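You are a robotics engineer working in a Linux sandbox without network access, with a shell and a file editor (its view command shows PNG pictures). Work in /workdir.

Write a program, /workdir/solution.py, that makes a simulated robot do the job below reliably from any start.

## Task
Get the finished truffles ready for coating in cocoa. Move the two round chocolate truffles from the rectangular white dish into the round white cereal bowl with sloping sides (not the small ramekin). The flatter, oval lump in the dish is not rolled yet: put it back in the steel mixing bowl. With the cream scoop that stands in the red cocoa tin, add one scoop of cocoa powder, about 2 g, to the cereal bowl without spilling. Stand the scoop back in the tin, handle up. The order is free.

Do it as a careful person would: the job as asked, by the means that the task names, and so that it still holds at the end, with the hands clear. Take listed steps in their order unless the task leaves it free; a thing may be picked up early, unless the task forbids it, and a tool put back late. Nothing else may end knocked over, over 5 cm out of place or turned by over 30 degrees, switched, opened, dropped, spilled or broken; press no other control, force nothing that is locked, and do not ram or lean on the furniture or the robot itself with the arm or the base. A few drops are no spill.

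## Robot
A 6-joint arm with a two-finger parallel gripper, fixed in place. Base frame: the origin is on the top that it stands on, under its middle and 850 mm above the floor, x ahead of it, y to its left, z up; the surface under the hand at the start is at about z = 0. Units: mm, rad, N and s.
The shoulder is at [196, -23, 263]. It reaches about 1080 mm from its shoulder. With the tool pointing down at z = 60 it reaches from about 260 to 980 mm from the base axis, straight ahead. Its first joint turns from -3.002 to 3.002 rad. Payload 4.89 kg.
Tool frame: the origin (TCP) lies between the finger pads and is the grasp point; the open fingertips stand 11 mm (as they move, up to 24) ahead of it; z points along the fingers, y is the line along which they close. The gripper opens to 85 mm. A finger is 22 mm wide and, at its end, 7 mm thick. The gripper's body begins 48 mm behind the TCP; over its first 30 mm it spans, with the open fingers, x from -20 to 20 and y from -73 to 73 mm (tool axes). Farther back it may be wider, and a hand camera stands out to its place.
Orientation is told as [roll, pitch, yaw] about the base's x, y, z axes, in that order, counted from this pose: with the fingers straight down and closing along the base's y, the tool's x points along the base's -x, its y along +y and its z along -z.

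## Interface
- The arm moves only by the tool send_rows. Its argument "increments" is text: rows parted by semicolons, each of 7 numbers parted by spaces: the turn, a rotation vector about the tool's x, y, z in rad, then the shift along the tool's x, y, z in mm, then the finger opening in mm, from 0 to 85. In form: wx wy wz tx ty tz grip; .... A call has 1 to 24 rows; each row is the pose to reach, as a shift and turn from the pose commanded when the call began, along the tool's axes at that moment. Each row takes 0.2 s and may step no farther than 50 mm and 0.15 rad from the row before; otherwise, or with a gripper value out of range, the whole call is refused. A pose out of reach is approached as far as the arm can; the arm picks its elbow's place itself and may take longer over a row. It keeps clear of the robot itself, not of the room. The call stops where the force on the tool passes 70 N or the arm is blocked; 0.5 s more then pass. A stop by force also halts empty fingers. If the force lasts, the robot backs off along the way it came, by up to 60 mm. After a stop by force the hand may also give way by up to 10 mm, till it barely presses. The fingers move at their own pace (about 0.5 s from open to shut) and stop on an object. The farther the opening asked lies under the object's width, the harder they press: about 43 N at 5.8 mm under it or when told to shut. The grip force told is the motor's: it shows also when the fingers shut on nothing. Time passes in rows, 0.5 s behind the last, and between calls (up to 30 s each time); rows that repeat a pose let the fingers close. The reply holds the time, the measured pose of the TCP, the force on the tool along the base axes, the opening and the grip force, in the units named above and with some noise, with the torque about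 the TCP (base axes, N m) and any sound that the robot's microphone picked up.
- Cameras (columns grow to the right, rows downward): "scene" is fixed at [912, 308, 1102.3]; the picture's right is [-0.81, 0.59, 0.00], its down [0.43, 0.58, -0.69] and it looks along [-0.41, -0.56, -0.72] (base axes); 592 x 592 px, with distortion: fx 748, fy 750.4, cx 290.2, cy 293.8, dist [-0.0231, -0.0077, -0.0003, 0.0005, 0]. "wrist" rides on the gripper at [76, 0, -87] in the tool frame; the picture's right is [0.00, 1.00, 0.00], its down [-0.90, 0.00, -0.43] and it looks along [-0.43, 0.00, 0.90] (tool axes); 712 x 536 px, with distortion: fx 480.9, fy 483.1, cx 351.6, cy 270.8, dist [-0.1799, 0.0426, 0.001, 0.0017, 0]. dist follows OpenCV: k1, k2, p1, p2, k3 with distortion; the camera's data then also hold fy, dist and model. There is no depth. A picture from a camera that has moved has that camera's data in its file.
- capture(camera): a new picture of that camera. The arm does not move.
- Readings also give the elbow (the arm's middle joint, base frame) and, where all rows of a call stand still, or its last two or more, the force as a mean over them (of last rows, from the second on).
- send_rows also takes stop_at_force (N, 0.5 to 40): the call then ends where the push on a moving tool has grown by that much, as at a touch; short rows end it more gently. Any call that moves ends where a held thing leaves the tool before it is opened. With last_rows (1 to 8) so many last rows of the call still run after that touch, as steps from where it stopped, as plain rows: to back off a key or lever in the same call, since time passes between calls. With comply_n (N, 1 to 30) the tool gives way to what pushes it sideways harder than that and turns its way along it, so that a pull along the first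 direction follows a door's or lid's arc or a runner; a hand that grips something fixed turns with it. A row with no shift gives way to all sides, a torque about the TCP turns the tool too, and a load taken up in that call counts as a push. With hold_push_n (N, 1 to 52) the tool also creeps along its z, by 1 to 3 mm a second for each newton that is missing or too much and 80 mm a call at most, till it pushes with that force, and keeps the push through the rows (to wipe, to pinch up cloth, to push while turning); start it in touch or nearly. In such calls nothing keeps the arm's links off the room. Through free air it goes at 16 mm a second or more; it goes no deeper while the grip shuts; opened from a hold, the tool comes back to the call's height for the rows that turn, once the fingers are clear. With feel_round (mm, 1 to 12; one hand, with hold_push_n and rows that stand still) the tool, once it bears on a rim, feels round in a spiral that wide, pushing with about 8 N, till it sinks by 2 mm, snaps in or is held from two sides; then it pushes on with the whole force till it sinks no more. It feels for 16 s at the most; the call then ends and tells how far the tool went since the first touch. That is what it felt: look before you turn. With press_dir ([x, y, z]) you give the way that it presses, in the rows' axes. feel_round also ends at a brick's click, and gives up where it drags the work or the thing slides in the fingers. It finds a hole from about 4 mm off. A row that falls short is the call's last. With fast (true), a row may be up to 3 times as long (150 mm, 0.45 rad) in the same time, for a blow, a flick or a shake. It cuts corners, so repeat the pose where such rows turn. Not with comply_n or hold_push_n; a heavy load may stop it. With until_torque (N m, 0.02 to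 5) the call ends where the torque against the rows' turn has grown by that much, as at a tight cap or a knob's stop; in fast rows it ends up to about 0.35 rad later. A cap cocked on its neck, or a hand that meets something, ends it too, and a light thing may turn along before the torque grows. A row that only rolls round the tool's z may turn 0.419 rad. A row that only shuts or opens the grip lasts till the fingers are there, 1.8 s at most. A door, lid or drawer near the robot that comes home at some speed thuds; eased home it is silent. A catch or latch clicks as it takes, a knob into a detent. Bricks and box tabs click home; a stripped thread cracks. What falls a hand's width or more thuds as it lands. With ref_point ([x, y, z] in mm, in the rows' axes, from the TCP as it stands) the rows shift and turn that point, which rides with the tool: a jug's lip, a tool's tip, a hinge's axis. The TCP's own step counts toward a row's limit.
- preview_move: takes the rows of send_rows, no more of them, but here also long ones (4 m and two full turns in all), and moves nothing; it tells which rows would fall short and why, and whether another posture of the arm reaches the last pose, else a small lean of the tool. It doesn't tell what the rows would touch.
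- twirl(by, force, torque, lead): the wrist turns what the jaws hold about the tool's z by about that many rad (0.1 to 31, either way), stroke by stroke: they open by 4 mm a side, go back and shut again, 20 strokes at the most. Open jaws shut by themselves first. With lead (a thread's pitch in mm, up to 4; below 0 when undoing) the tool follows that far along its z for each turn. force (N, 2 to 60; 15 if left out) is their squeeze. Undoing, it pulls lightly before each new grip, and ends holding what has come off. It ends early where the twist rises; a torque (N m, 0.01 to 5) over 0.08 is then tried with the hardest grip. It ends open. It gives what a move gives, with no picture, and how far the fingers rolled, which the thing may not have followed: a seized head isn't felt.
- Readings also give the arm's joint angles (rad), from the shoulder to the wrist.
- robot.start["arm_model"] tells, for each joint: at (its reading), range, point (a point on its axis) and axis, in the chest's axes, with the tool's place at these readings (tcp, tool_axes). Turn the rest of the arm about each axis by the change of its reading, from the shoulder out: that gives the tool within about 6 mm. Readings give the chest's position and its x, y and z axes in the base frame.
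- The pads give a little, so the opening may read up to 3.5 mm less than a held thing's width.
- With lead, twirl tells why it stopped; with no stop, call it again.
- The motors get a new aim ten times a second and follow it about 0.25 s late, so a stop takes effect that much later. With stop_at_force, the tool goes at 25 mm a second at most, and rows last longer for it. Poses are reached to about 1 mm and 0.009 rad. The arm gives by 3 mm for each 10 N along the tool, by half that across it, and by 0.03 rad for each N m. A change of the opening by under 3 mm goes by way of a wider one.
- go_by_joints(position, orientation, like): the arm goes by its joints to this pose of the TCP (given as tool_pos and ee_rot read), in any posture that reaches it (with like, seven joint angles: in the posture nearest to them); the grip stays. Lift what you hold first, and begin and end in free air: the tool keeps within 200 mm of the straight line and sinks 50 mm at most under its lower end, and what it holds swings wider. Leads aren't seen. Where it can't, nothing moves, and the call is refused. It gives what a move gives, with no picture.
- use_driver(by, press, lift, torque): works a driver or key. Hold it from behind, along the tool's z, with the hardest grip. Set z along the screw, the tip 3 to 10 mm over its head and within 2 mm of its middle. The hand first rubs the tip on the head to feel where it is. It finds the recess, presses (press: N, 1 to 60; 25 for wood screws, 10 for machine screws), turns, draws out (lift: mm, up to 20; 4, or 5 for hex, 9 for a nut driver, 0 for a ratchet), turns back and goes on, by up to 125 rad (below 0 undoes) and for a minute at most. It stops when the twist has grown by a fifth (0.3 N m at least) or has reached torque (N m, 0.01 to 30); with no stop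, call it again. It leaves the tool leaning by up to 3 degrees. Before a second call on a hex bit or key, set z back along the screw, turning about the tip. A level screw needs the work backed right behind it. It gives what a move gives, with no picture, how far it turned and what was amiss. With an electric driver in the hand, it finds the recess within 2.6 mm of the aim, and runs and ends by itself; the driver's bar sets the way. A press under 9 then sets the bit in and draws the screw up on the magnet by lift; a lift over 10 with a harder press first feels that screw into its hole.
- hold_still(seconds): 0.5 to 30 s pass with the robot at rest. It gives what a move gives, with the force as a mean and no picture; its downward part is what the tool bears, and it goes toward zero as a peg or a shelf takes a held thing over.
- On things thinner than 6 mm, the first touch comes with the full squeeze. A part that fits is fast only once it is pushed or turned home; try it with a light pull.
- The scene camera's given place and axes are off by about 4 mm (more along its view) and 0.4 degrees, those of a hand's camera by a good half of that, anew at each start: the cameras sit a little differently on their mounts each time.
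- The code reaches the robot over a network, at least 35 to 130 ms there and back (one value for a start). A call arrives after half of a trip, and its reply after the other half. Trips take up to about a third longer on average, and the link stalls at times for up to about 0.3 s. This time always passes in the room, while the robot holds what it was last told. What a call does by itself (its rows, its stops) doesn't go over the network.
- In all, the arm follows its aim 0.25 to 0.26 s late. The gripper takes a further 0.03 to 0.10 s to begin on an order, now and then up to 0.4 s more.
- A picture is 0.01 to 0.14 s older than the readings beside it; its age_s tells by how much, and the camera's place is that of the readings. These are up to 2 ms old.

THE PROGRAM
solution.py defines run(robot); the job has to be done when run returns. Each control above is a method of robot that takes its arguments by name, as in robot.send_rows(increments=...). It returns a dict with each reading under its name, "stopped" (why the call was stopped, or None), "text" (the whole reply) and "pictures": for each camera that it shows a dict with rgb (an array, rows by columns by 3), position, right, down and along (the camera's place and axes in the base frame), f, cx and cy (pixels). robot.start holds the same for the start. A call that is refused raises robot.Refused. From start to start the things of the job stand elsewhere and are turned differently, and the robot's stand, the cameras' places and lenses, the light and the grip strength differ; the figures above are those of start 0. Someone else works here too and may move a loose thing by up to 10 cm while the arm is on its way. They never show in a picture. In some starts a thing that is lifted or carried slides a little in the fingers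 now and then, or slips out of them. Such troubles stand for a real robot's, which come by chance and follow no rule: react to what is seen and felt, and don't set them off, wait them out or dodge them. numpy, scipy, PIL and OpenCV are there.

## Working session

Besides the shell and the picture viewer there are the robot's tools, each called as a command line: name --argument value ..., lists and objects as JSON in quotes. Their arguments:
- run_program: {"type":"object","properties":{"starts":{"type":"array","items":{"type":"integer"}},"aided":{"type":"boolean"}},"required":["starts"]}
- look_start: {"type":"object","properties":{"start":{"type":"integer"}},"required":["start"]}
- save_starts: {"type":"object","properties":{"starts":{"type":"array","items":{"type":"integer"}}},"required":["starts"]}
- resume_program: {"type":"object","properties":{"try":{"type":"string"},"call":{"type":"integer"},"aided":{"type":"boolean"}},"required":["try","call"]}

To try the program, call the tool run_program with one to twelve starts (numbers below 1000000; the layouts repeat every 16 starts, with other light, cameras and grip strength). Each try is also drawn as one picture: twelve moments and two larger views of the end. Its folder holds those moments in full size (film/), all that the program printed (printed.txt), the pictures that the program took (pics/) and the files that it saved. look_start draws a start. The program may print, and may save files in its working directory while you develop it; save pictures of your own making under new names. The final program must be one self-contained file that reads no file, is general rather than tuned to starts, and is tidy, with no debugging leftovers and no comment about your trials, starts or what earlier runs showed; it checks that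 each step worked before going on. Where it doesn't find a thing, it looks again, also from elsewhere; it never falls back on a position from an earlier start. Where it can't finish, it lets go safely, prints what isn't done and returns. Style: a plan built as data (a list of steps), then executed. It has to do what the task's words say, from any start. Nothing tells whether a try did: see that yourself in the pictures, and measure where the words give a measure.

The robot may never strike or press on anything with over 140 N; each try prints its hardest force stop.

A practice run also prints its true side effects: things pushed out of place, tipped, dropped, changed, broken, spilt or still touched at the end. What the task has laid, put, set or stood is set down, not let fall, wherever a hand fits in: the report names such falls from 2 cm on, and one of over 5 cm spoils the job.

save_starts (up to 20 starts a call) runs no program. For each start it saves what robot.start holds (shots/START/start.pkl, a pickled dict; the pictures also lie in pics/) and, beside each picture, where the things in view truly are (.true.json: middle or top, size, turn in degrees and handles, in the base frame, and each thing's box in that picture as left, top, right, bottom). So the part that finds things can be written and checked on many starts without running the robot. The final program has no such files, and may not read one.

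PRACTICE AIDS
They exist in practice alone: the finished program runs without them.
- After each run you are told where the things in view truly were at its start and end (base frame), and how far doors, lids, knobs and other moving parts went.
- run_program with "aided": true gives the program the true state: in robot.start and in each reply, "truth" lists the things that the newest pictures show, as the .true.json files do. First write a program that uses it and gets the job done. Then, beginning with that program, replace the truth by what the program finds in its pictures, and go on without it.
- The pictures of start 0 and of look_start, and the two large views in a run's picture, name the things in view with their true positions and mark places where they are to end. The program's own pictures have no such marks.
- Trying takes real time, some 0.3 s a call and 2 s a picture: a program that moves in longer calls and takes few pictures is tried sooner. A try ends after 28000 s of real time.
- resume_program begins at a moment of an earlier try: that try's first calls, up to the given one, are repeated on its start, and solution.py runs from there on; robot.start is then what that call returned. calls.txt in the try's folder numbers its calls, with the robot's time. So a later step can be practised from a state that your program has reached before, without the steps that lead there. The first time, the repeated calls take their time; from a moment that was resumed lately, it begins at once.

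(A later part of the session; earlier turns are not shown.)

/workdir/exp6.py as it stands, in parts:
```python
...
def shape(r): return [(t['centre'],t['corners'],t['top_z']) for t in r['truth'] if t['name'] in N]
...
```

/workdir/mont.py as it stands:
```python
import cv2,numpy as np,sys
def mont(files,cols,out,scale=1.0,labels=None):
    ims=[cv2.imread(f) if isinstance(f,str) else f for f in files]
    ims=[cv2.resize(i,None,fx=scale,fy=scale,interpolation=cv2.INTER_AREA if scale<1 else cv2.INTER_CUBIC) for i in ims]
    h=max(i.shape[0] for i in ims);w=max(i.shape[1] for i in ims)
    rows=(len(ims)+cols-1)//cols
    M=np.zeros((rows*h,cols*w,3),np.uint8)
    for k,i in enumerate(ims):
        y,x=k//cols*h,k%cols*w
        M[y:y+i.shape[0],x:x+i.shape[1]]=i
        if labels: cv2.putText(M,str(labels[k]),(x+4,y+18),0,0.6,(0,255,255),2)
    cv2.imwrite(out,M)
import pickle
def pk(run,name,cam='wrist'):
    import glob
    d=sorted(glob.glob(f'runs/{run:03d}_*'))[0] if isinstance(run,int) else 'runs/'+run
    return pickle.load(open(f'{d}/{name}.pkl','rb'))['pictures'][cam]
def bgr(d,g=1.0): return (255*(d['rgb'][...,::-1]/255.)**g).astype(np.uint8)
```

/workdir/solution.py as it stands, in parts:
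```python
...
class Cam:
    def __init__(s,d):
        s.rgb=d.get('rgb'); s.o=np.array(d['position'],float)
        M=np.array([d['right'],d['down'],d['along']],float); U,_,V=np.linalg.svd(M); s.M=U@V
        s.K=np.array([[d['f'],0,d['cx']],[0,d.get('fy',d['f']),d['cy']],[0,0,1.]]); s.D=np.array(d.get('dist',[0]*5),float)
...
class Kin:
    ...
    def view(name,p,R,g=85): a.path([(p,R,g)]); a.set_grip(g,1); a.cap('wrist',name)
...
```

View /workdir/v/a.png

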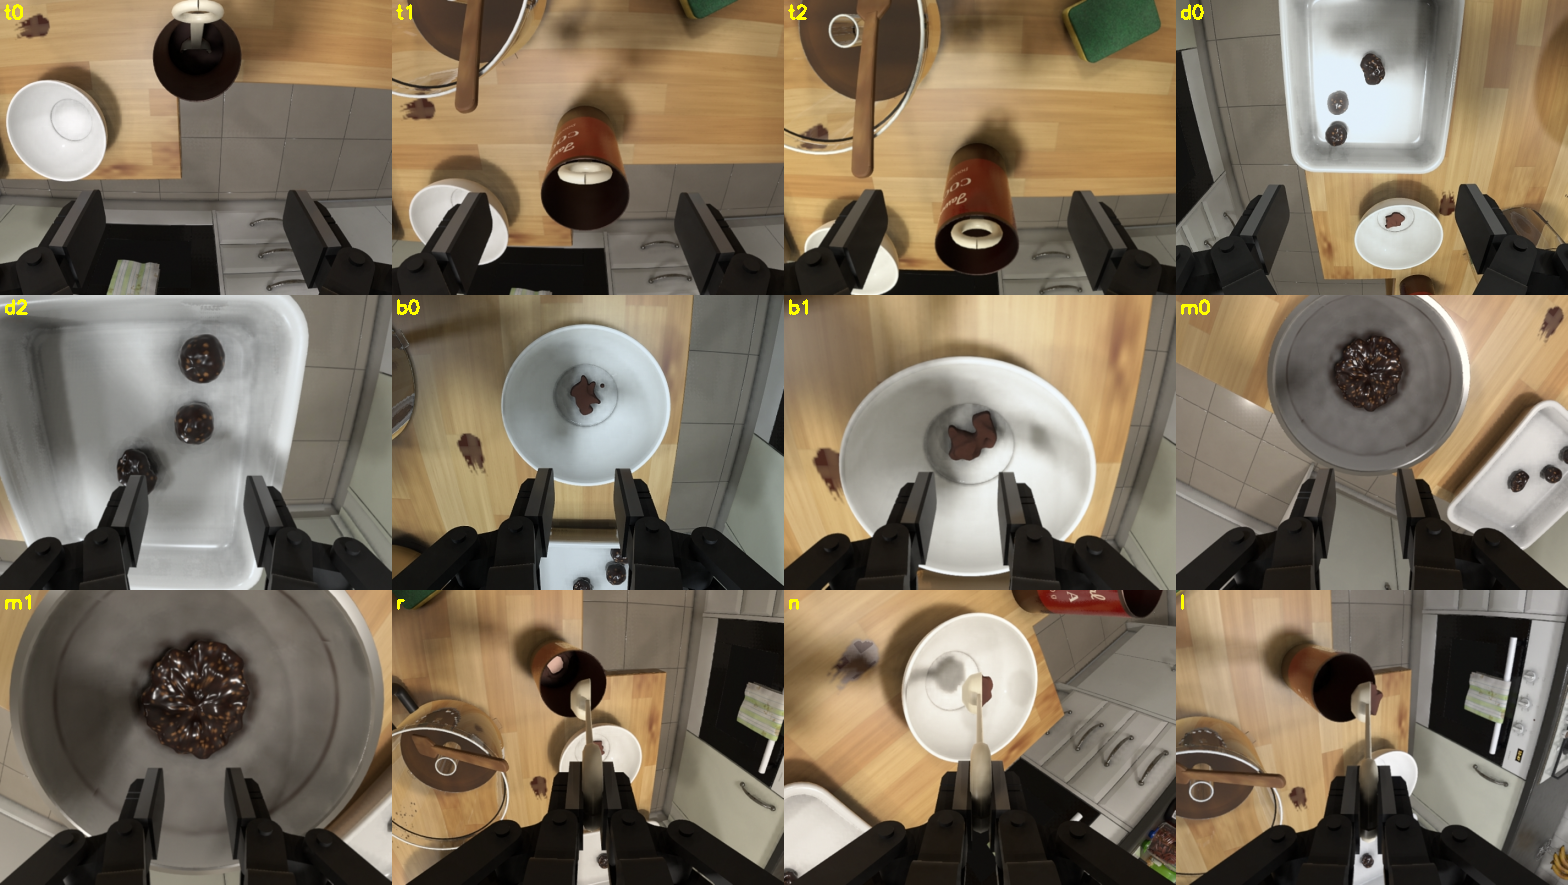

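save_starts --starts '[32,33,34,35,36,37,38,39,40,41,42,43,44,45,46,47,48,49,50,51]'

```text
shots/32: start.pkl, pics/000_scene.true.json, pics/000_wrist.true.json
shots/33: start.pkl, pics/000_scene.true.json, pics/000_wrist.true.json
shots/34: start.pkl, pics/000_scene.true.json, pics/000_wrist.true.json
shots/35: start.pkl, pics/000_scene.true.json, pics/000_wrist.true.json
shots/36: start.pkl, pics/000_scene.true.json, pics/000_wrist.true.json
shots/37: start.pkl, pics/000_scene.true.json, pics/000_wrist.true.json
shots/38: start.pkl, pics/000_scene.true.json, pics/000_wrist.true.json
shots/39: start.pkl, pics/000_scene.true.json, pics/000_wrist.true.json
shots/40: start.pkl, pics/000_scene.true.json, pics/000_wrist.true.json
shots/41: start.pkl, pics/000_scene.true.json, pics/000_wrist.true.json
shots/42: start.pkl, pics/000_scene.true.json, pics/000_wrist.true.json
shots/43: start.pkl, pics/000_scene.true.json, pics/000_wrist.true.json
shots/44: start.pkl, pics/000_scene.true.json, pics/000_wrist.true.json
shots/45: start.pkl, pics/000_scene.true.json, pics/000_wrist.true.json
shots/46: start.pkl, pics/000_scene.true.json, pics/000_wrist.true.json
shots/47: start.pkl, pics/000_scene.true.json, pics/000_wrist.true.json
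shots/48: start.pkl, pics/000_scene.true.json, pics/000_wrist.true.json
shots/49: start.pkl, pics/000_scene.true.json, pics/000_wrist.true.json
shots/50: start.pkl, pics/000_scene.true.json, pics/000_wrist.true.json
shots/51: start.pkl, pics/000_scene.true.json, pics/000_wrist.true.json
```

```bash
cd /workdir
cat > p1_head.py <<'E'
"""Sort the truffles and the lump into their bowls and add a scoop of cocoa.

The job is the list PLAN at the end of this file. Lengths are in mm, angles in
degrees and places in the base frame, unless a name says otherwise.
"""
from dataclasses import dataclass, replace

import cv2
import numpy as np
from scipy.ndimage import map_coordinates
from scipy.optimize import least_squares
from scipy.spatial.transform import Rotation

X, Y, Z = np.eye(3)


class Trouble(Exception):
    """A step did not go as it should."""


def turn(axis, degrees):
    return Rotation.from_rotvec(np.radians(degrees) * axis).as_matrix()


def bearing(vector):
    return np.degrees(np.arctan2(vector[1], vector[0]))


def toward(degrees):
    return np.array([np.cos(np.radians(degrees)), np.sin(np.radians(degrees))])


def wrap(degrees):
    return (degrees + 180) % 360 - 180


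def at(xy, z):
    return np.array([xy[0], xy[1], z], float)


def apart(a, b):
    return float(np.linalg.norm(np.subtract(a, b)))


# ------------------------------------------------------------------ the things

@dataclass(frozen=True, eq=False)
class Vessel:
    """An open vessel whose rim is a rounded rectangle (or a circle)."""
    name: str
    half: tuple            # half length and half width of the rim
    corner: float          # radius of the rim's corners
    height: float
    floor: float           # height of the floor inside
    floor_inset: float     # from the rim's outer edge to the edge of the floor
    brightness: tuple      # range of the inside's brightness
    saturation: tuple      # range of the inside's colour saturation
    xy: np.ndarray = None
    angle: float = 0.0

    @property
    def is_round(self):
        return self.half[0] == self.corner

    def outline(self):
        """Evenly spaced points of the rim in its own axes, and their normals."""
        angles = np.linspace(0, 2 * np.pi, 240, endpoint=False) + np.pi / 240
        normals = np.c_[np.cos(angles), np.sin(angles)]
        dense = np.sign(normals) * np.subtract(self.half, self.corner) + self.corner * normals
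        dense = np.vstack([dense, dense[0]])
        length = np.r_[0, np.cumsum(np.linalg.norm(np.diff(dense, axis=0), axis=1))]
        even = np.linspace(0, length[-1], 120, endpoint=False)
        points = np.c_[np.interp(even, length, dense[:, 0]), np.interp(even, length, dense[:, 1])]
        along = np.roll(points, -1, 0) - np.roll(points, 1, 0)
        along /= np.linalg.norm(along, axis=1, keepdims=True)
        return points, np.c_[along[:, 1], -along[:, 0]]

    def outside(self, points):
        """How far points lie outside the rim, seen from above (below 0: inside)."""
        local = (np.asarray(points)[..., :2] - self.xy) @ turn(Z, self.angle)[:2, :2]
        over = np.abs(local) - np.subtract(self.half, self.corner)
        return np.linalg.norm(np.maximum(over, 0), axis=-1) + np.minimum(over.max(-1), 0) - self.corner

    def clearance(self, points):
        """Rough distance from points to the vessel's sloping wall."""
        rise = np.clip((points[:, 2] - self.floor) / (self.height - self.floor), 0, 1)
        outside = self.outside(points)
        sideways = np.maximum(outside, -outside - 6 - (1 - rise) * (self.floor_inset - 6))
        above = points[:, 2] - self.height
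        return np.where(above > 0, np.hypot(np.maximum(sideways, 0), above), sideways)


DISH = Vessel("dish", (136, 113), 30, 52, 4, 30, (105, 255), (0, 0.3))
BOWL = Vessel("cereal bowl", (74.5, 74.5), 74.5, 68, 7, 42, (120, 255), (0, 0.3))
STEEL = Vessel("mixing bowl", (122, 122), 122, 110, 7, 60, (45, 200), (0, 0.3))
TIN = Vessel("cocoa tin", (38.5, 38.5), 38.5, 148, 4, 6, (0, 80), (0.2, 1))
PROCESSOR = Vessel("food processor bowl", (97, 97), 97, 147, 4, 15, (50, 255), (0.25, 1))

TRUFFLE_RADIUS = 16
LUMP_HALF_HEIGHT = 12

RING_RADIUS = 14.5     # of the middle line of the scoop's ring
RING_TUBE = 5.0
HANDLE_HALF_WIDTH = 6.0
HANDLE_HALF_THICKNESS = 2.5
CUP_REACH = 153.5      # from the middle of the ring to the middle of the cup
CUP_RADIUS = 21
CUP_RESTING_Z = 25     # of the cup's middle when the scoop stands in the tin

E
cat > p2_vision.py <<'E'

# ---------------------------------------------------------------------- seeing

class View:
    """One picture with its camera's geometry."""

    def __init__(self, picture, shift=(0, 0, 0)):
        self.rgb = np.asarray(picture["rgb"], np.float32)
        self.origin = np.add(picture["position"], shift)
        self.axes = np.array([picture["right"], picture["down"], picture["along"]], float)
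        self.matrix = np.array([[picture["f"], 0, picture["cx"]],
                                [0, picture.get("fy", picture["f"]), picture["cy"]],
                                [0, 0, 1]], float)
        self.dist = np.array(picture.get("dist", np.zeros(5)), float)

    def project(self, points):
        """Pixels of points; those far out of view land outside the picture."""
        local = (np.asarray(points, float) - self.origin) @ self.axes.T
        x, y = (local[..., i] / np.maximum(local[..., 2], 1) for i in (0, 1))
        k1, k2, p1, p2, k3 = self.dist
        r2 = x * x + y * y
        gain = 1 + r2 * (k1 + r2 * (k2 + r2 * k3))
        bent = np.stack([x * gain + 2 * p1 * x * y + p2 * (r2 + 2 * x * x),
                         y * gain + 2 * p2 * x * y + p1 * (r2 + 2 * y * y)], -1)
        pixels = bent * np.diag(self.matrix)[:2] + self.matrix[:2, 2]
        return np.where((r2 < 1.6)[..., None], pixels, -99.0)

    def rays(self, pixels):
        pixels = np.asarray(pixels, float).reshape(-1, 1, 2)
        flat = cv2.undistortPointsIter(pixels, self.matrix, self.dist, None, None,
                                       (cv2.TERM_CRITERIA_COUNT, 20, 0)).reshape(-1, 2)
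        rays = np.c_[flat, np.ones(len(flat))] @ self.axes
        return rays / np.linalg.norm(rays, axis=1, keepdims=True)

    def on_plane(self, pixels, z):
        rays = self.rays(pixels)
        return self.origin + rays * ((z - self.origin[2]) / rays[:, 2:])

    def sample(self, points):
        """Colours at a 2-D array of points, and which of the points are in view."""
        pixels = self.project(points).astype(np.float32)
        size = np.array(self.rgb.shape[1::-1])
        seen = ((pixels > 2) & (pixels < size - 3)).all(-1)
        return cv2.remap(self.rgb, pixels, None, cv2.INTER_LINEAR, borderMode=cv2.BORDER_REPLICATE), seen


def square(xy, z, reach, step):
    """A level square grid of points round xy; x grows with the columns."""
    ticks = np.arange(-reach, reach + step, step)
    x, y = np.meshgrid(ticks + xy[0], ticks + xy[1])
    return np.stack([x, y, np.full_like(x, z)], -1)


def lift(xy, z):
    return np.concatenate([xy, np.full(xy.shape[:-1] + (1,), z)], -1)


def saturation(colours):
    return 1 - colours.min(-1) / np.maximum(colours.max(-1), 1)


def edge_directions(colours, seen):
    """Direction of the edge at each pixel, as a double-angle vector of length up to 1."""
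    image = cv2.GaussianBlur(np.sqrt(colours), (0, 0), 0.8)
    gx, gy = cv2.Sobel(image, cv2.CV_32F, 1, 0) / 8, cv2.Sobel(image, cv2.CV_32F, 0, 1) / 8
    xx, yy, xy = (cv2.GaussianBlur(t.sum(-1), (0, 0), 0.8) for t in (gx * gx, gy * gy, gx * gy))
    weight = (seen / (xx + yy + 0.12)).astype(np.float32)
    return (xx - yy) * weight, 2 * xy * weight


def fit_rim(view, vessel):
    """The vessel moved onto the nearby edge, and the share of its rim in view that fits."""
    points, normals = vessel.outline()
    pixel = apart(view.origin, at(vessel.xy, vessel.height)) / view.matrix[0, 0]

    def placed(pose):
        axes = turn(Z, pose[2])[:2, :2].T
        return pose[:2] + (1 + pose[3]) * points @ axes, normals @ axes

    pose, share = np.r_[vessel.xy, vessel.angle, 0.0], 0.0
    for reach in (4 + 0.05 * vessel.half[0], 2 + 2 * pixel):
        rim, out = placed(pose)
        offsets = np.arange(-reach, reach, pixel / 2)
        colours, seen = view.sample(lift(rim[:, None] + offsets[None, :, None] * out[:, None], vessel.height))
        colours = cv2.GaussianBlur(np.sqrt(colours), (7, 1), 1.5)
        contrast = np.linalg.norm(np.gradient(colours, axis=1), axis=-1)
        seen = seen.all(1)
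        usable = seen & (contrast.max(1) > 0.12)
        if usable.sum() < 30:
            return vessel, 0.0
        edge = rim + offsets[contrast.argmax(1), None] * out

        def misfit(pose):
            rim, out = placed(pose)
            return np.r_[((edge - rim) * out).sum(1)[usable], 0.01 * (pose[2] - vessel.angle), 60 * pose[3]]

        fit = least_squares(misfit, pose, loss="cauchy", f_scale=max(pixel, 0.6), x_scale=[1, 1, 1, 0.01])
        pose, share = fit.x, (np.abs(fit.fun[:-2]) < 1.2 + pixel).sum() / seen.sum()
    return replace(vessel, xy=pose[:2], angle=pose[2]), share


def has_right_colour(view, vessel):
    points = vessel.outline()[0] @ turn(Z, vessel.angle)[:2, :2].T
    rings = vessel.xy + np.linspace(0.45, 0.85, 5)[:, None, None] * points
    colours, seen = view.sample(lift(rings, vessel.height))
    colour = np.median(colours[seen], axis=0)
    return (vessel.brightness[0] <= colour.max() <= vessel.brightness[1]
            and vessel.saturation[0] <= saturation(colour) <= vessel.saturation[1])


def find_vessel(view, vessel, around, reach):
    """The vessel where the picture shows its rim within reach of a place, or None."""
    step = max(vessel.half[0] / 45, 1.8)
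    grid = square(around, vessel.height, reach + 1.3 * vessel.half[0], step)
    colours, seen = view.sample(grid)
    cos2, sin2 = edge_directions(colours, seen)
    points, normals = vessel.outline()
    middle = int(np.hypot(*vessel.half) / step) + 2
    best, best_angle = np.zeros(seen.shape, np.float32), np.zeros(seen.shape)
    for angle in [0] if vessel.is_round else range(0, 180, 4):
        axes = turn(Z, angle)[:2, :2].T
        column, row = (np.rint(points @ axes / step).astype(int) + middle).T
        nx, ny = (normals @ axes).T
        kernels = np.zeros((3, 2 * middle + 1, 2 * middle + 1), np.float32)
        for kernel, values in zip(kernels, (nx * nx - ny * ny, 2 * nx * ny, 1)):
            np.add.at(kernel, (row, column), values / len(points))
        a, b, in_view = (cv2.filter2D(image, -1, kernel, borderType=cv2.BORDER_CONSTANT)
                         for image, kernel in zip((cos2, sin2, seen.astype(np.float32)), kernels))
        score = (a + b) / np.maximum(in_view, 0.6)
        best_angle[score > best] = angle
        best = np.maximum(best, score)
    best[np.linalg.norm(grid[..., :2] - around, axis=-1) > reach] = 0
    peaks = np.argwhere((best > 0.42) & (best == cv2.dilate(best, np.ones((15, 15)))))
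    for row, column in sorted(peaks, key=lambda peak: -best[tuple(peak)])[:12]:
        guess = replace(vessel, xy=grid[row, column, :2], angle=best_angle[row, column])
        if has_right_colour(view, guess):
            found, share = fit_rim(view, guess)
            if share > 0.45:
                return found
    return None

E
cat > tv.py <<'E'
import pickle,glob,json,sys,time,os
exec(open('p1_head.py').read()+open('p2_vision.py').read())
NAMES={'white ceramic dish':DISH,'cereal bowl':BOWL,'steel mixing bowl':STEEL,'red cocoa tin':TIN,'food processor bowl':PROCESSOR}
def truth(s):
    t=json.load(open(f'shots/{s%16}/pics/000_scene.true.json'))['things']; T={x['name']:np.array(x['centre'][:2]) for x in t if 'centre' in x}
    T['white ceramic dish']=T['red cocoa tin']+[107,-474]; T['food processor bowl']=T['red cocoa tin']+[-197,-111]+ 25*np.array([-.42,-.9])
    return T
def shot(s,c='scene'): return View(pickle.load(open(f'shots/{s}/start.pkl','rb'))['pictures'][c])
def pv(r,n,c='wrist'): return View(pickle.load(open(f'runs/{r}/{n}.pkl','rb'))['pictures'][c])
def fmt(f,t): return '   --    ' if f is None else '%4.0f,%4.0f'%tuple(f.xy-t)
E
cat > t1.py <<'E'
from tv import *
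for s in sorted(map(int,os.listdir('shots'))):
    v=shot(s);T=truth(s);t=time.time()
    print(s,' | '.join(fmt(find_vessel(v,ve,np.array([400,-100.]),800),T[n]) for n,ve in NAMES.items()),round(time.time()-t,1))
E
python3 t1.py
```

```text
0   -2,   0 |   -2,  -0 |   26,  60 | -213,-330 |    --     16.4
1  -12,   2 |  -14,   1 |   26,  52 |  -13,   3 |    --     15.4
2   -0,   1 |   -1,  -3 |   66,  48 |    1,  -4 |  376, -42 15.3
3    1,  -4 |   -1,  -5 |  344,  25 |    1,  -3 |    --     15.0
4    0,   3 |   -1,   0 |    --     |  161,  68 | -183, -69 15.8
5    5,   7 |    5,   4 |  314, 140 |    --     |    --     15.7
6    5,  -0 |    4,   0 |    --     |    --     |  402,   9 15.2
7   -3, -16 |   -3, -12 |    --     |    --     |   20,   1 15.0
8    5,   4 |    5,   4 |   51,  40 |    6,   5 |    --     15.0
9    2,   6 |    1,   4 |    3,  91 | -179,-348 |    --     15.8
10    2,   0 |    3,  -1 |   26,  74 |    1,   1 |  326,  10 16.4
11   -6,  -3 |   -5,  -2 |  390,  60 |   -5,   2 |    --     15.7
12   -0,   2 |   -1,   3 |  374,  14 | -134,-481 |    --     16.2
13    1,  -3 |    0,  -2 |    --     | -166,-341 |   27,   5 15.7
14    6,   2 |    4,   2 |   31,  74 |    2,   2 |    --     15.2
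15   -3,   8 |   -4,   6 |   36,  58 |   -3,   9 |    --     15.9
32   -1,   4 |   -2,   3 |   53,  22 |   -1,   3 |   55,  10 15.9
33    8,   4 |    5,   3 |   53,  36 |    4,   2 |    --     16.0
34  -16,  -0 |  -14,  -3 | -165, 564 | -334,-324 |  253, -19 15.5
35    2,  -6 |    2,  -4 |   29,  55 | -130,-327 |   29,   5 15.6
36    4,  -9 |    3,  -7 |    --     |   -0,  -5 |    --     15.2
37   -0,   9 |   -1,   9 |   40,  40 |   -1,   9 |    --     15.4
38    5,  -9 |    2, -10 |   64,  17 |    3, -11 |   57,   1 15.1
39   -5,  -0 |   -5,  -1 |    --     |   37,  63 | -103,-264 15.5
40    4,  -4 |    3,  -4 |   -3,  75 |   -1,  -3 |    --     15.9
41   -8,   0 |   -7,  -3 | -406, 491 |   -8,  -2 | -223, 192 16.1
42   -9, -13 |   -7, -10 |    --     |   -6,  -4 |   24,   3 15.9
43    6,  -6 |    5,  -5 |   46,  55 |    5,  -2 |  404, -15 17.3
44  -11,  -8 |  -11,  -8 |   30,  39 |  -10,  -6 | -254, 253 16.8
45   -0,   0 |    0,  -0 |   28,  65 |  176,  64 |    --     16.2
46   -4,  -8 |   -5,  -8 |  354, 107 |   -3,  -6 |    --     18.0
47   -3,  -5 |   -4,  -5 |   -2,  -7 |   -6,  -9 |   14, -21 17.2
48  -10, -17 |  -10, -14 |    --     |  -13, -10 |  391, -16 16.8
49   -0,   4 |    3,   7 |    --     |    5,  10 |   20,  -8 16.1
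50   -7,   4 |   -9,   2 |   39,  13 |   -9,   1 |   22,   3 17.3
51    6,  -9 |    2,  -8 |    --     |    1,  -8 |    --     15.9
```

```bash
cd /workdir; cat > t2.py <<'E'
from tv import *
from mont import mont
o=[]
for s in [0,4,5,7,9,12,14,34]:
    v=shot(s);T=truth(s)
    for n in ['steel mixing bowl','red cocoa tin']:
        ve=replace(NAMES[n],xy=T[n]); step=max(ve.half[0]/45,1.8)
        g=square(ve.xy,ve.height,1.6*ve.half[0],step);c,seen=v.sample(g);a,b=edge_directions(c,seen)
        f,sh=fit_rim(v,ve)
        rings=ve.xy+np.linspace(.45,.85,5)[:,None,None]*ve.outline()[0]; col=np.median(v.sample(lift(rings,ve.height))[0].reshape(-1,3),0)
        print(s,n,fmt(f,ve.xy),round(sh,2),col.round(),saturation(col).round(2))
        im=cv2.resize(c[...,::-1].astype(np.uint8),(190,190));cv2.circle(im,(95,95),int(95/1.6),(0,255,0),1)
        o+=[im,cv2.resize(np.dstack([np.hypot(a,b)*255]*3).clip(0,255).astype(np.uint8),(190,190))]
mont(o,8,'v/a.png')
import cProfile,pstats
p=cProfile.Profile();p.enable()
for ve in NAMES.values(): t=time.time();find_vessel(v,ve,np.array([400,-100.]),800);print(ve.name,time.time()-t)
p.disable();pstats.Stats(p).sort_stats('tottime').print_stats(4)
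E
python3 t2.py | grep -v '^$' | cut -c1-130
```

```text
0 steel mixing bowl    0,   0 0.0 [97. 93. 85.] 0.12
0 red cocoa tin    0,   0 0.0 [21. 10.  6.] 0.71
4 steel mixing bowl    0,   0 0.0 [101. 101.  96.] 0.05
4 red cocoa tin    0,   0 0.0 [25. 15. 10.] 0.62
5 steel mixing bowl    0,   0 0.0 [103.  99.  90.] 0.12
5 red cocoa tin    0,  -0 0.32 [24. 14.  8.] 0.68
7 steel mixing bowl    0,   0 0.0 [102. 100.  94.] 0.07
7 red cocoa tin    0,   0 0.0 [23.  9.  6.] 0.75
9 steel mixing bowl    0,   0 0.0 [114. 114. 113.] 0.01
9 red cocoa tin    0,   0 0.0 [28. 17. 13.] 0.54
12 steel mixing bowl    0,   0 0.0 [92. 92. 89.] 0.04
12 red cocoa tin    0,   0 0.0 [24. 16. 11.] 0.55
14 steel mixing bowl    0,   0 0.0 [127. 128. 130.] 0.03
14 red cocoa tin    0,   0 0.0 [30. 18. 14.] 0.52
34 steel mixing bowl    0,   0 0.0 [104.  98.  91.] 0.13
34 red cocoa tin    0,   0 0.36 [36. 24. 17.] 0.52
dish 11.611136436462402
cereal bowl 1.2537574768066406
mixing bowl 0.9295351505279541
cocoa tin 1.0465991497039795
food processor bowl 0.9570789337158203
         161230 function calls (160988 primitive calls) in 15.773 seconds
   Ordered by: internal time
   List reduced from 266 to 4 due to restriction <4>
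   ncalls  tottime  percall  cumtime  percall filename:lineno(function)
      147   12.244    0.083   12.244    0.083 {filter2D}
       37    0.846    0.023    0.970    0.026 <string>:125(project)
     4496    0.590    0.000    0.590    0.000 {method 'reduce' of 'numpy.ufunc' objects}
        5    0.367    0.073   15.772    3.154 <string>:220(find_vessel)
```

View /workdir/v/a.png

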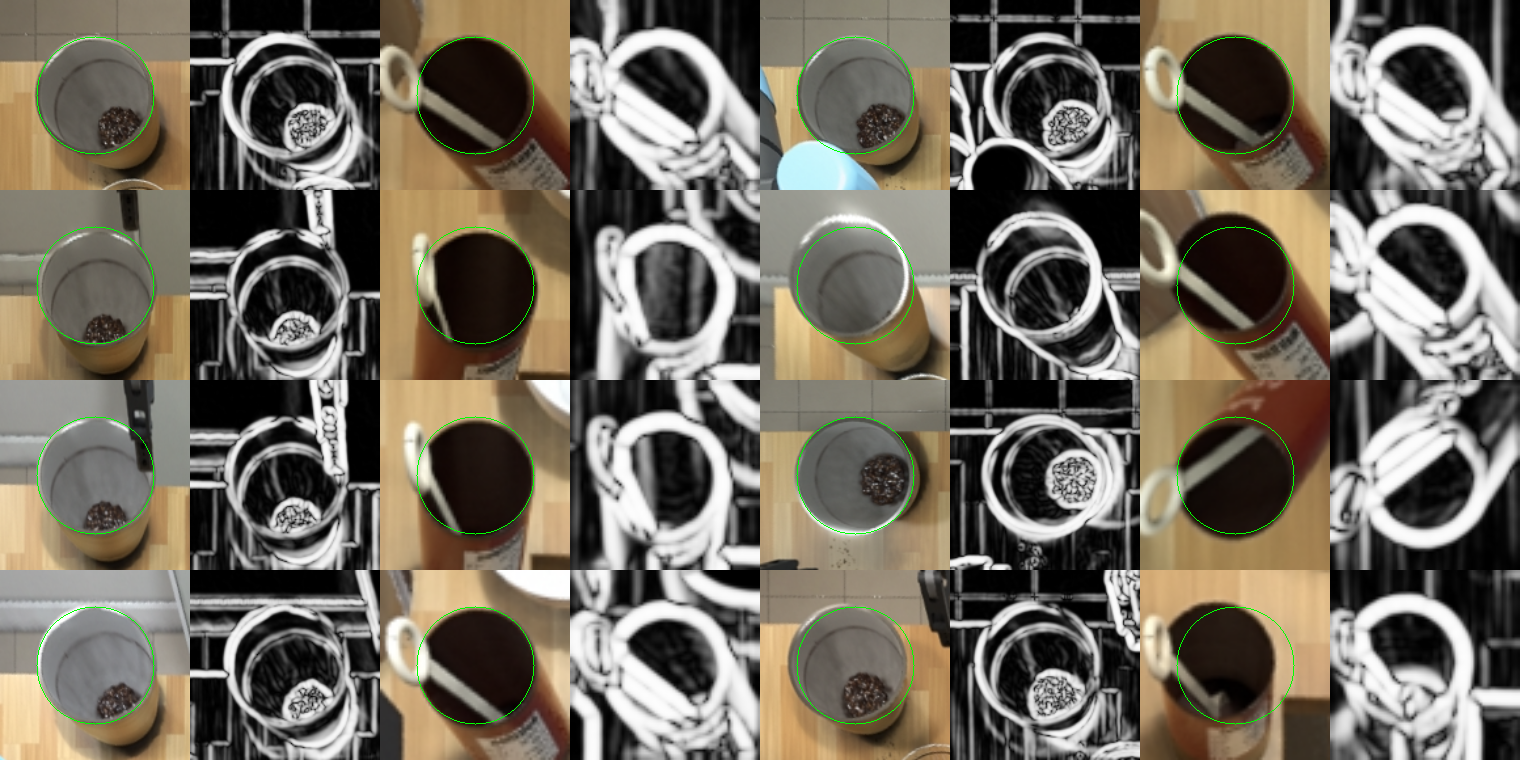

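```bash
cd /workdir && ls && cat p1_head.py && cat p2_vision.py
```

```text
area.py
exp1.py
exp2.py
exp3.py
exp4.py
exp5.py
exp6.py
exp7.py
exp8.py
lib.py
mont.py
p1_head.py
p2_vision.py
pics
runs
shots
solution.py
start0
t1.py
t2.py
tv.py
v
"""Sort the truffles and the lump into their bowls and add a scoop of cocoa.

The job is the list PLAN at the end of this file. Lengths are in mm, angles in
degrees and places in the base frame, unless a name says otherwise.
"""
from dataclasses import dataclass, replace

import cv2
import numpy as np
from scipy.ndimage import map_coordinates
from scipy.optimize import least_squares
from scipy.spatial.transform import Rotation

X, Y, Z = np.eye(3)


class Trouble(Exception):
    """A step did not go as it should."""


def turn(axis, degrees):
    return Rotation.from_rotvec(np.radians(degrees) * axis).as_matrix()


def bearing(vector):
    return np.degrees(np.arctan2(vector[1], vector[0]))


def toward(degrees):
    return np.array([np.cos(np.radians(degrees)), np.sin(np.radians(degrees))])


def wrap(degrees):
    return (degrees + 180) % 360 - 180


def at(xy, z):
    return np.array([xy[0], xy[1], z], float)


def apart(a, b):
    return float(np.linalg.norm(np.subtract(a, b)))


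# ------------------------------------------------------------------ the things

@dataclass(frozen=True, eq=False)
class Vessel:
    """An open vessel whose rim is a rounded rectangle (or a circle)."""
    name: str
    half: tuple            # half length and half width of the rim
    corner: float          # radius of the rim's corners
    height: float
    floor: float           # height of the floor inside
    floor_inset: float     # from the rim's outer edge to the edge of the floor
    brightness: tuple      # range of the inside's brightness
    saturation: tuple      # range of the inside's colour saturation
    xy: np.ndarray = None
    angle: float = 0.0

    @property
    def is_round(self):
        return self.half[0] == self.corner

    def outline(self):
        """Evenly spaced points of the rim in its own axes, and their normals."""
        angles = np.linspace(0, 2 * np.pi, 240, endpoint=False) + np.pi / 240
        normals = np.c_[np.cos(angles), np.sin(angles)]
        dense = np.sign(normals) * np.subtract(self.half, self.corner) + self.corner * normals
        dense = np.vstack([dense, dense[0]])
        length = np.r_[0, np.cumsum(np.linalg.norm(np.diff(dense, axis=0), axis=1))]
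        even = np.linspace(0, length[-1], 120, endpoint=False)
        points = np.c_[np.interp(even, length, dense[:, 0]), np.interp(even, length, dense[:, 1])]
        along = np.roll(points, -1, 0) - np.roll(points, 1, 0)
        along /= np.linalg.norm(along, axis=1, keepdims=True)
        return points, np.c_[along[:, 1], -along[:, 0]]

    def outside(self, points):
        """How far points lie outside the rim, seen from above (below 0: inside)."""
        local = (np.asarray(points)[..., :2] - self.xy) @ turn(Z, self.angle)[:2, :2]
        over = np.abs(local) - np.subtract(self.half, self.corner)
        return np.linalg.norm(np.maximum(over, 0), axis=-1) + np.minimum(over.max(-1), 0) - self.corner

    def clearance(self, points):
        """Rough distance from points to the vessel's sloping wall."""
        rise = np.clip((points[:, 2] - self.floor) / (self.height - self.floor), 0, 1)
        outside = self.outside(points)
        sideways = np.maximum(outside, -outside - 6 - (1 - rise) * (self.floor_inset - 6))
        above = points[:, 2] - self.height
        return np.where(above > 0, np.hypot(np.maximum(sideways, 0), above), sideways)


DISH = Vessel("dish", (136, 113), 30, 52, 4, 30, (105, 255), (0, 0.3))
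BOWL = Vessel("cereal bowl", (74.5, 74.5), 74.5, 68, 7, 42, (120, 255), (0, 0.3))
STEEL = Vessel("mixing bowl", (122, 122), 122, 110, 7, 60, (45, 200), (0, 0.3))
TIN = Vessel("cocoa tin", (38.5, 38.5), 38.5, 148, 4, 6, (0, 80), (0.2, 1))
PROCESSOR = Vessel("food processor bowl", (97, 97), 97, 147, 4, 15, (50, 255), (0.25, 1))

TRUFFLE_RADIUS = 16
LUMP_HALF_HEIGHT = 12

RING_RADIUS = 14.5     # of the middle line of the scoop's ring
RING_TUBE = 5.0
HANDLE_HALF_WIDTH = 6.0
HANDLE_HALF_THICKNESS = 2.5
CUP_REACH = 153.5      # from the middle of the ring to the middle of the cup
CUP_RADIUS = 21
CUP_RESTING_Z = 25     # of the cup's middle when the scoop stands in the tin


# ---------------------------------------------------------------------- seeing

class View:
    """One picture with its camera's geometry."""

    def __init__(self, picture, shift=(0, 0, 0)):
        self.rgb = np.asarray(picture["rgb"], np.float32)
        self.origin = np.add(picture["position"], shift)
        self.axes = np.array([picture["right"], picture["down"], picture["along"]], float)
        self.matrix = np.array([[picture["f"], 0, picture["cx"]],
                                [0, picture.get("fy", picture["f"]), picture["cy"]],
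                                [0, 0, 1]], float)
        self.dist = np.array(picture.get("dist", np.zeros(5)), float)

    def project(self, points):
        """Pixels of points; those far out of view land outside the picture."""
        local = (np.asarray(points, float) - self.origin) @ self.axes.T
        x, y = (local[..., i] / np.maximum(local[..., 2], 1) for i in (0, 1))
        k1, k2, p1, p2, k3 = self.dist
        r2 = x * x + y * y
        gain = 1 + r2 * (k1 + r2 * (k2 + r2 * k3))
        bent = np.stack([x * gain + 2 * p1 * x * y + p2 * (r2 + 2 * x * x),
                         y * gain + 2 * p2 * x * y + p1 * (r2 + 2 * y * y)], -1)
        pixels = bent * np.diag(self.matrix)[:2] + self.matrix[:2, 2]
        return np.where((r2 < 1.6)[..., None], pixels, -99.0)

    def rays(self, pixels):
        pixels = np.asarray(pixels, float).reshape(-1, 1, 2)
        flat = cv2.undistortPointsIter(pixels, self.matrix, self.dist, None, None,
                                       (cv2.TERM_CRITERIA_COUNT, 20, 0)).reshape(-1, 2)
        rays = np.c_[flat, np.ones(len(flat))] @ self.axes
        return rays / np.linalg.norm(rays, axis=1, keepdims=True)

    def on_plane(self, pixels, z):
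        rays = self.rays(pixels)
        return self.origin + rays * ((z - self.origin[2]) / rays[:, 2:])

    def sample(self, points):
        """Colours at a 2-D array of points, and which of the points are in view."""
        pixels = self.project(points).astype(np.float32)
        size = np.array(self.rgb.shape[1::-1])
        seen = ((pixels > 2) & (pixels < size - 3)).all(-1)
        return cv2.remap(self.rgb, pixels, None, cv2.INTER_LINEAR, borderMode=cv2.BORDER_REPLICATE), seen


def square(xy, z, reach, step):
    """A level square grid of points round xy; x grows with the columns."""
    ticks = np.arange(-reach, reach + step, step)
    x, y = np.meshgrid(ticks + xy[0], ticks + xy[1])
    return np.stack([x, y, np.full_like(x, z)], -1)


def lift(xy, z):
    return np.concatenate([xy, np.full(xy.shape[:-1] + (1,), z)], -1)


def saturation(colours):
    return 1 - colours.min(-1) / np.maximum(colours.max(-1), 1)


def edge_directions(colours, seen):
    """Direction of the edge at each pixel, as a double-angle vector of length up to 1."""
    image = cv2.GaussianBlur(np.sqrt(colours), (0, 0), 0.8)
    gx, gy = cv2.Sobel(image, cv2.CV_32F, 1, 0) / 8, cv2.Sobel(image, cv2.CV_32F, 0, 1) / 8
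    xx, yy, xy = (cv2.GaussianBlur(t.sum(-1), (0, 0), 0.8) for t in (gx * gx, gy * gy, gx * gy))
    weight = (seen / (xx + yy + 0.12)).astype(np.float32)
    return (xx - yy) * weight, 2 * xy * weight


def fit_rim(view, vessel):
    """The vessel moved onto the nearby edge, and the share of its rim in view that fits."""
    points, normals = vessel.outline()
    pixel = apart(view.origin, at(vessel.xy, vessel.height)) / view.matrix[0, 0]

    def placed(pose):
        axes = turn(Z, pose[2])[:2, :2].T
        return pose[:2] + (1 + pose[3]) * points @ axes, normals @ axes

    pose, share = np.r_[vessel.xy, vessel.angle, 0.0], 0.0
    for reach in (4 + 0.05 * vessel.half[0], 2 + 2 * pixel):
        rim, out = placed(pose)
        offsets = np.arange(-reach, reach, pixel / 2)
        colours, seen = view.sample(lift(rim[:, None] + offsets[None, :, None] * out[:, None], vessel.height))
        colours = cv2.GaussianBlur(np.sqrt(colours), (7, 1), 1.5)
        contrast = np.linalg.norm(np.gradient(colours, axis=1), axis=-1)
        seen = seen.all(1)
        usable = seen & (contrast.max(1) > 0.12)
        if usable.sum() < 30:
            return vessel, 0.0
        edge = rim + offsets[contrast.argmax(1), None] * out

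        def misfit(pose):
            rim, out = placed(pose)
            return np.r_[((edge - rim) * out).sum(1)[usable], 0.01 * (pose[2] - vessel.angle), 60 * pose[3]]

        fit = least_squares(misfit, pose, loss="cauchy", f_scale=max(pixel, 0.6), x_scale=[1, 1, 1, 0.01])
        pose, share = fit.x, (np.abs(fit.fun[:-2]) < 1.2 + pixel).sum() / seen.sum()
    return replace(vessel, xy=pose[:2], angle=pose[2]), share


def has_right_colour(view, vessel):
    points = vessel.outline()[0] @ turn(Z, vessel.angle)[:2, :2].T
    rings = vessel.xy + np.linspace(0.45, 0.85, 5)[:, None, None] * points
    colours, seen = view.sample(lift(rings, vessel.height))
    colour = np.median(colours[seen], axis=0)
    return (vessel.brightness[0] <= colour.max() <= vessel.brightness[1]
            and vessel.saturation[0] <= saturation(colour) <= vessel.saturation[1])


def find_vessel(view, vessel, around, reach):
    """The vessel where the picture shows its rim within reach of a place, or None."""
    step = max(vessel.half[0] / 45, 1.8)
    grid = square(around, vessel.height, reach + 1.3 * vessel.half[0], step)
    colours, seen = view.sample(grid)
    cos2, sin2 = edge_directions(colours, seen)
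    points, normals = vessel.outline()
    middle = int(np.hypot(*vessel.half) / step) + 2
    best, best_angle = np.zeros(seen.shape, np.float32), np.zeros(seen.shape)
    for angle in [0] if vessel.is_round else range(0, 180, 4):
        axes = turn(Z, angle)[:2, :2].T
        column, row = (np.rint(points @ axes / step).astype(int) + middle).T
        nx, ny = (normals @ axes).T
        kernels = np.zeros((3, 2 * middle + 1, 2 * middle + 1), np.float32)
        for kernel, values in zip(kernels, (nx * nx - ny * ny, 2 * nx * ny, 1)):
            np.add.at(kernel, (row, column), values / len(points))
        a, b, in_view = (cv2.filter2D(image, -1, kernel, borderType=cv2.BORDER_CONSTANT)
                         for image, kernel in zip((cos2, sin2, seen.astype(np.float32)), kernels))
        score = (a + b) / np.maximum(in_view, 0.6)
        best_angle[score > best] = angle
        best = np.maximum(best, score)
    best[np.linalg.norm(grid[..., :2] - around, axis=-1) > reach] = 0
    peaks = np.argwhere((best > 0.42) & (best == cv2.dilate(best, np.ones((15, 15)))))
    for row, column in sorted(peaks, key=lambda peak: -best[tuple(peak)])[:12]:
        guess = replace(vessel, xy=grid[row, column, :2], angle=best_angle[row, column])
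        if has_right_colour(view, guess):
            found, share = fit_rim(view, guess)
            if share > 0.45:
                return found
    return None
```

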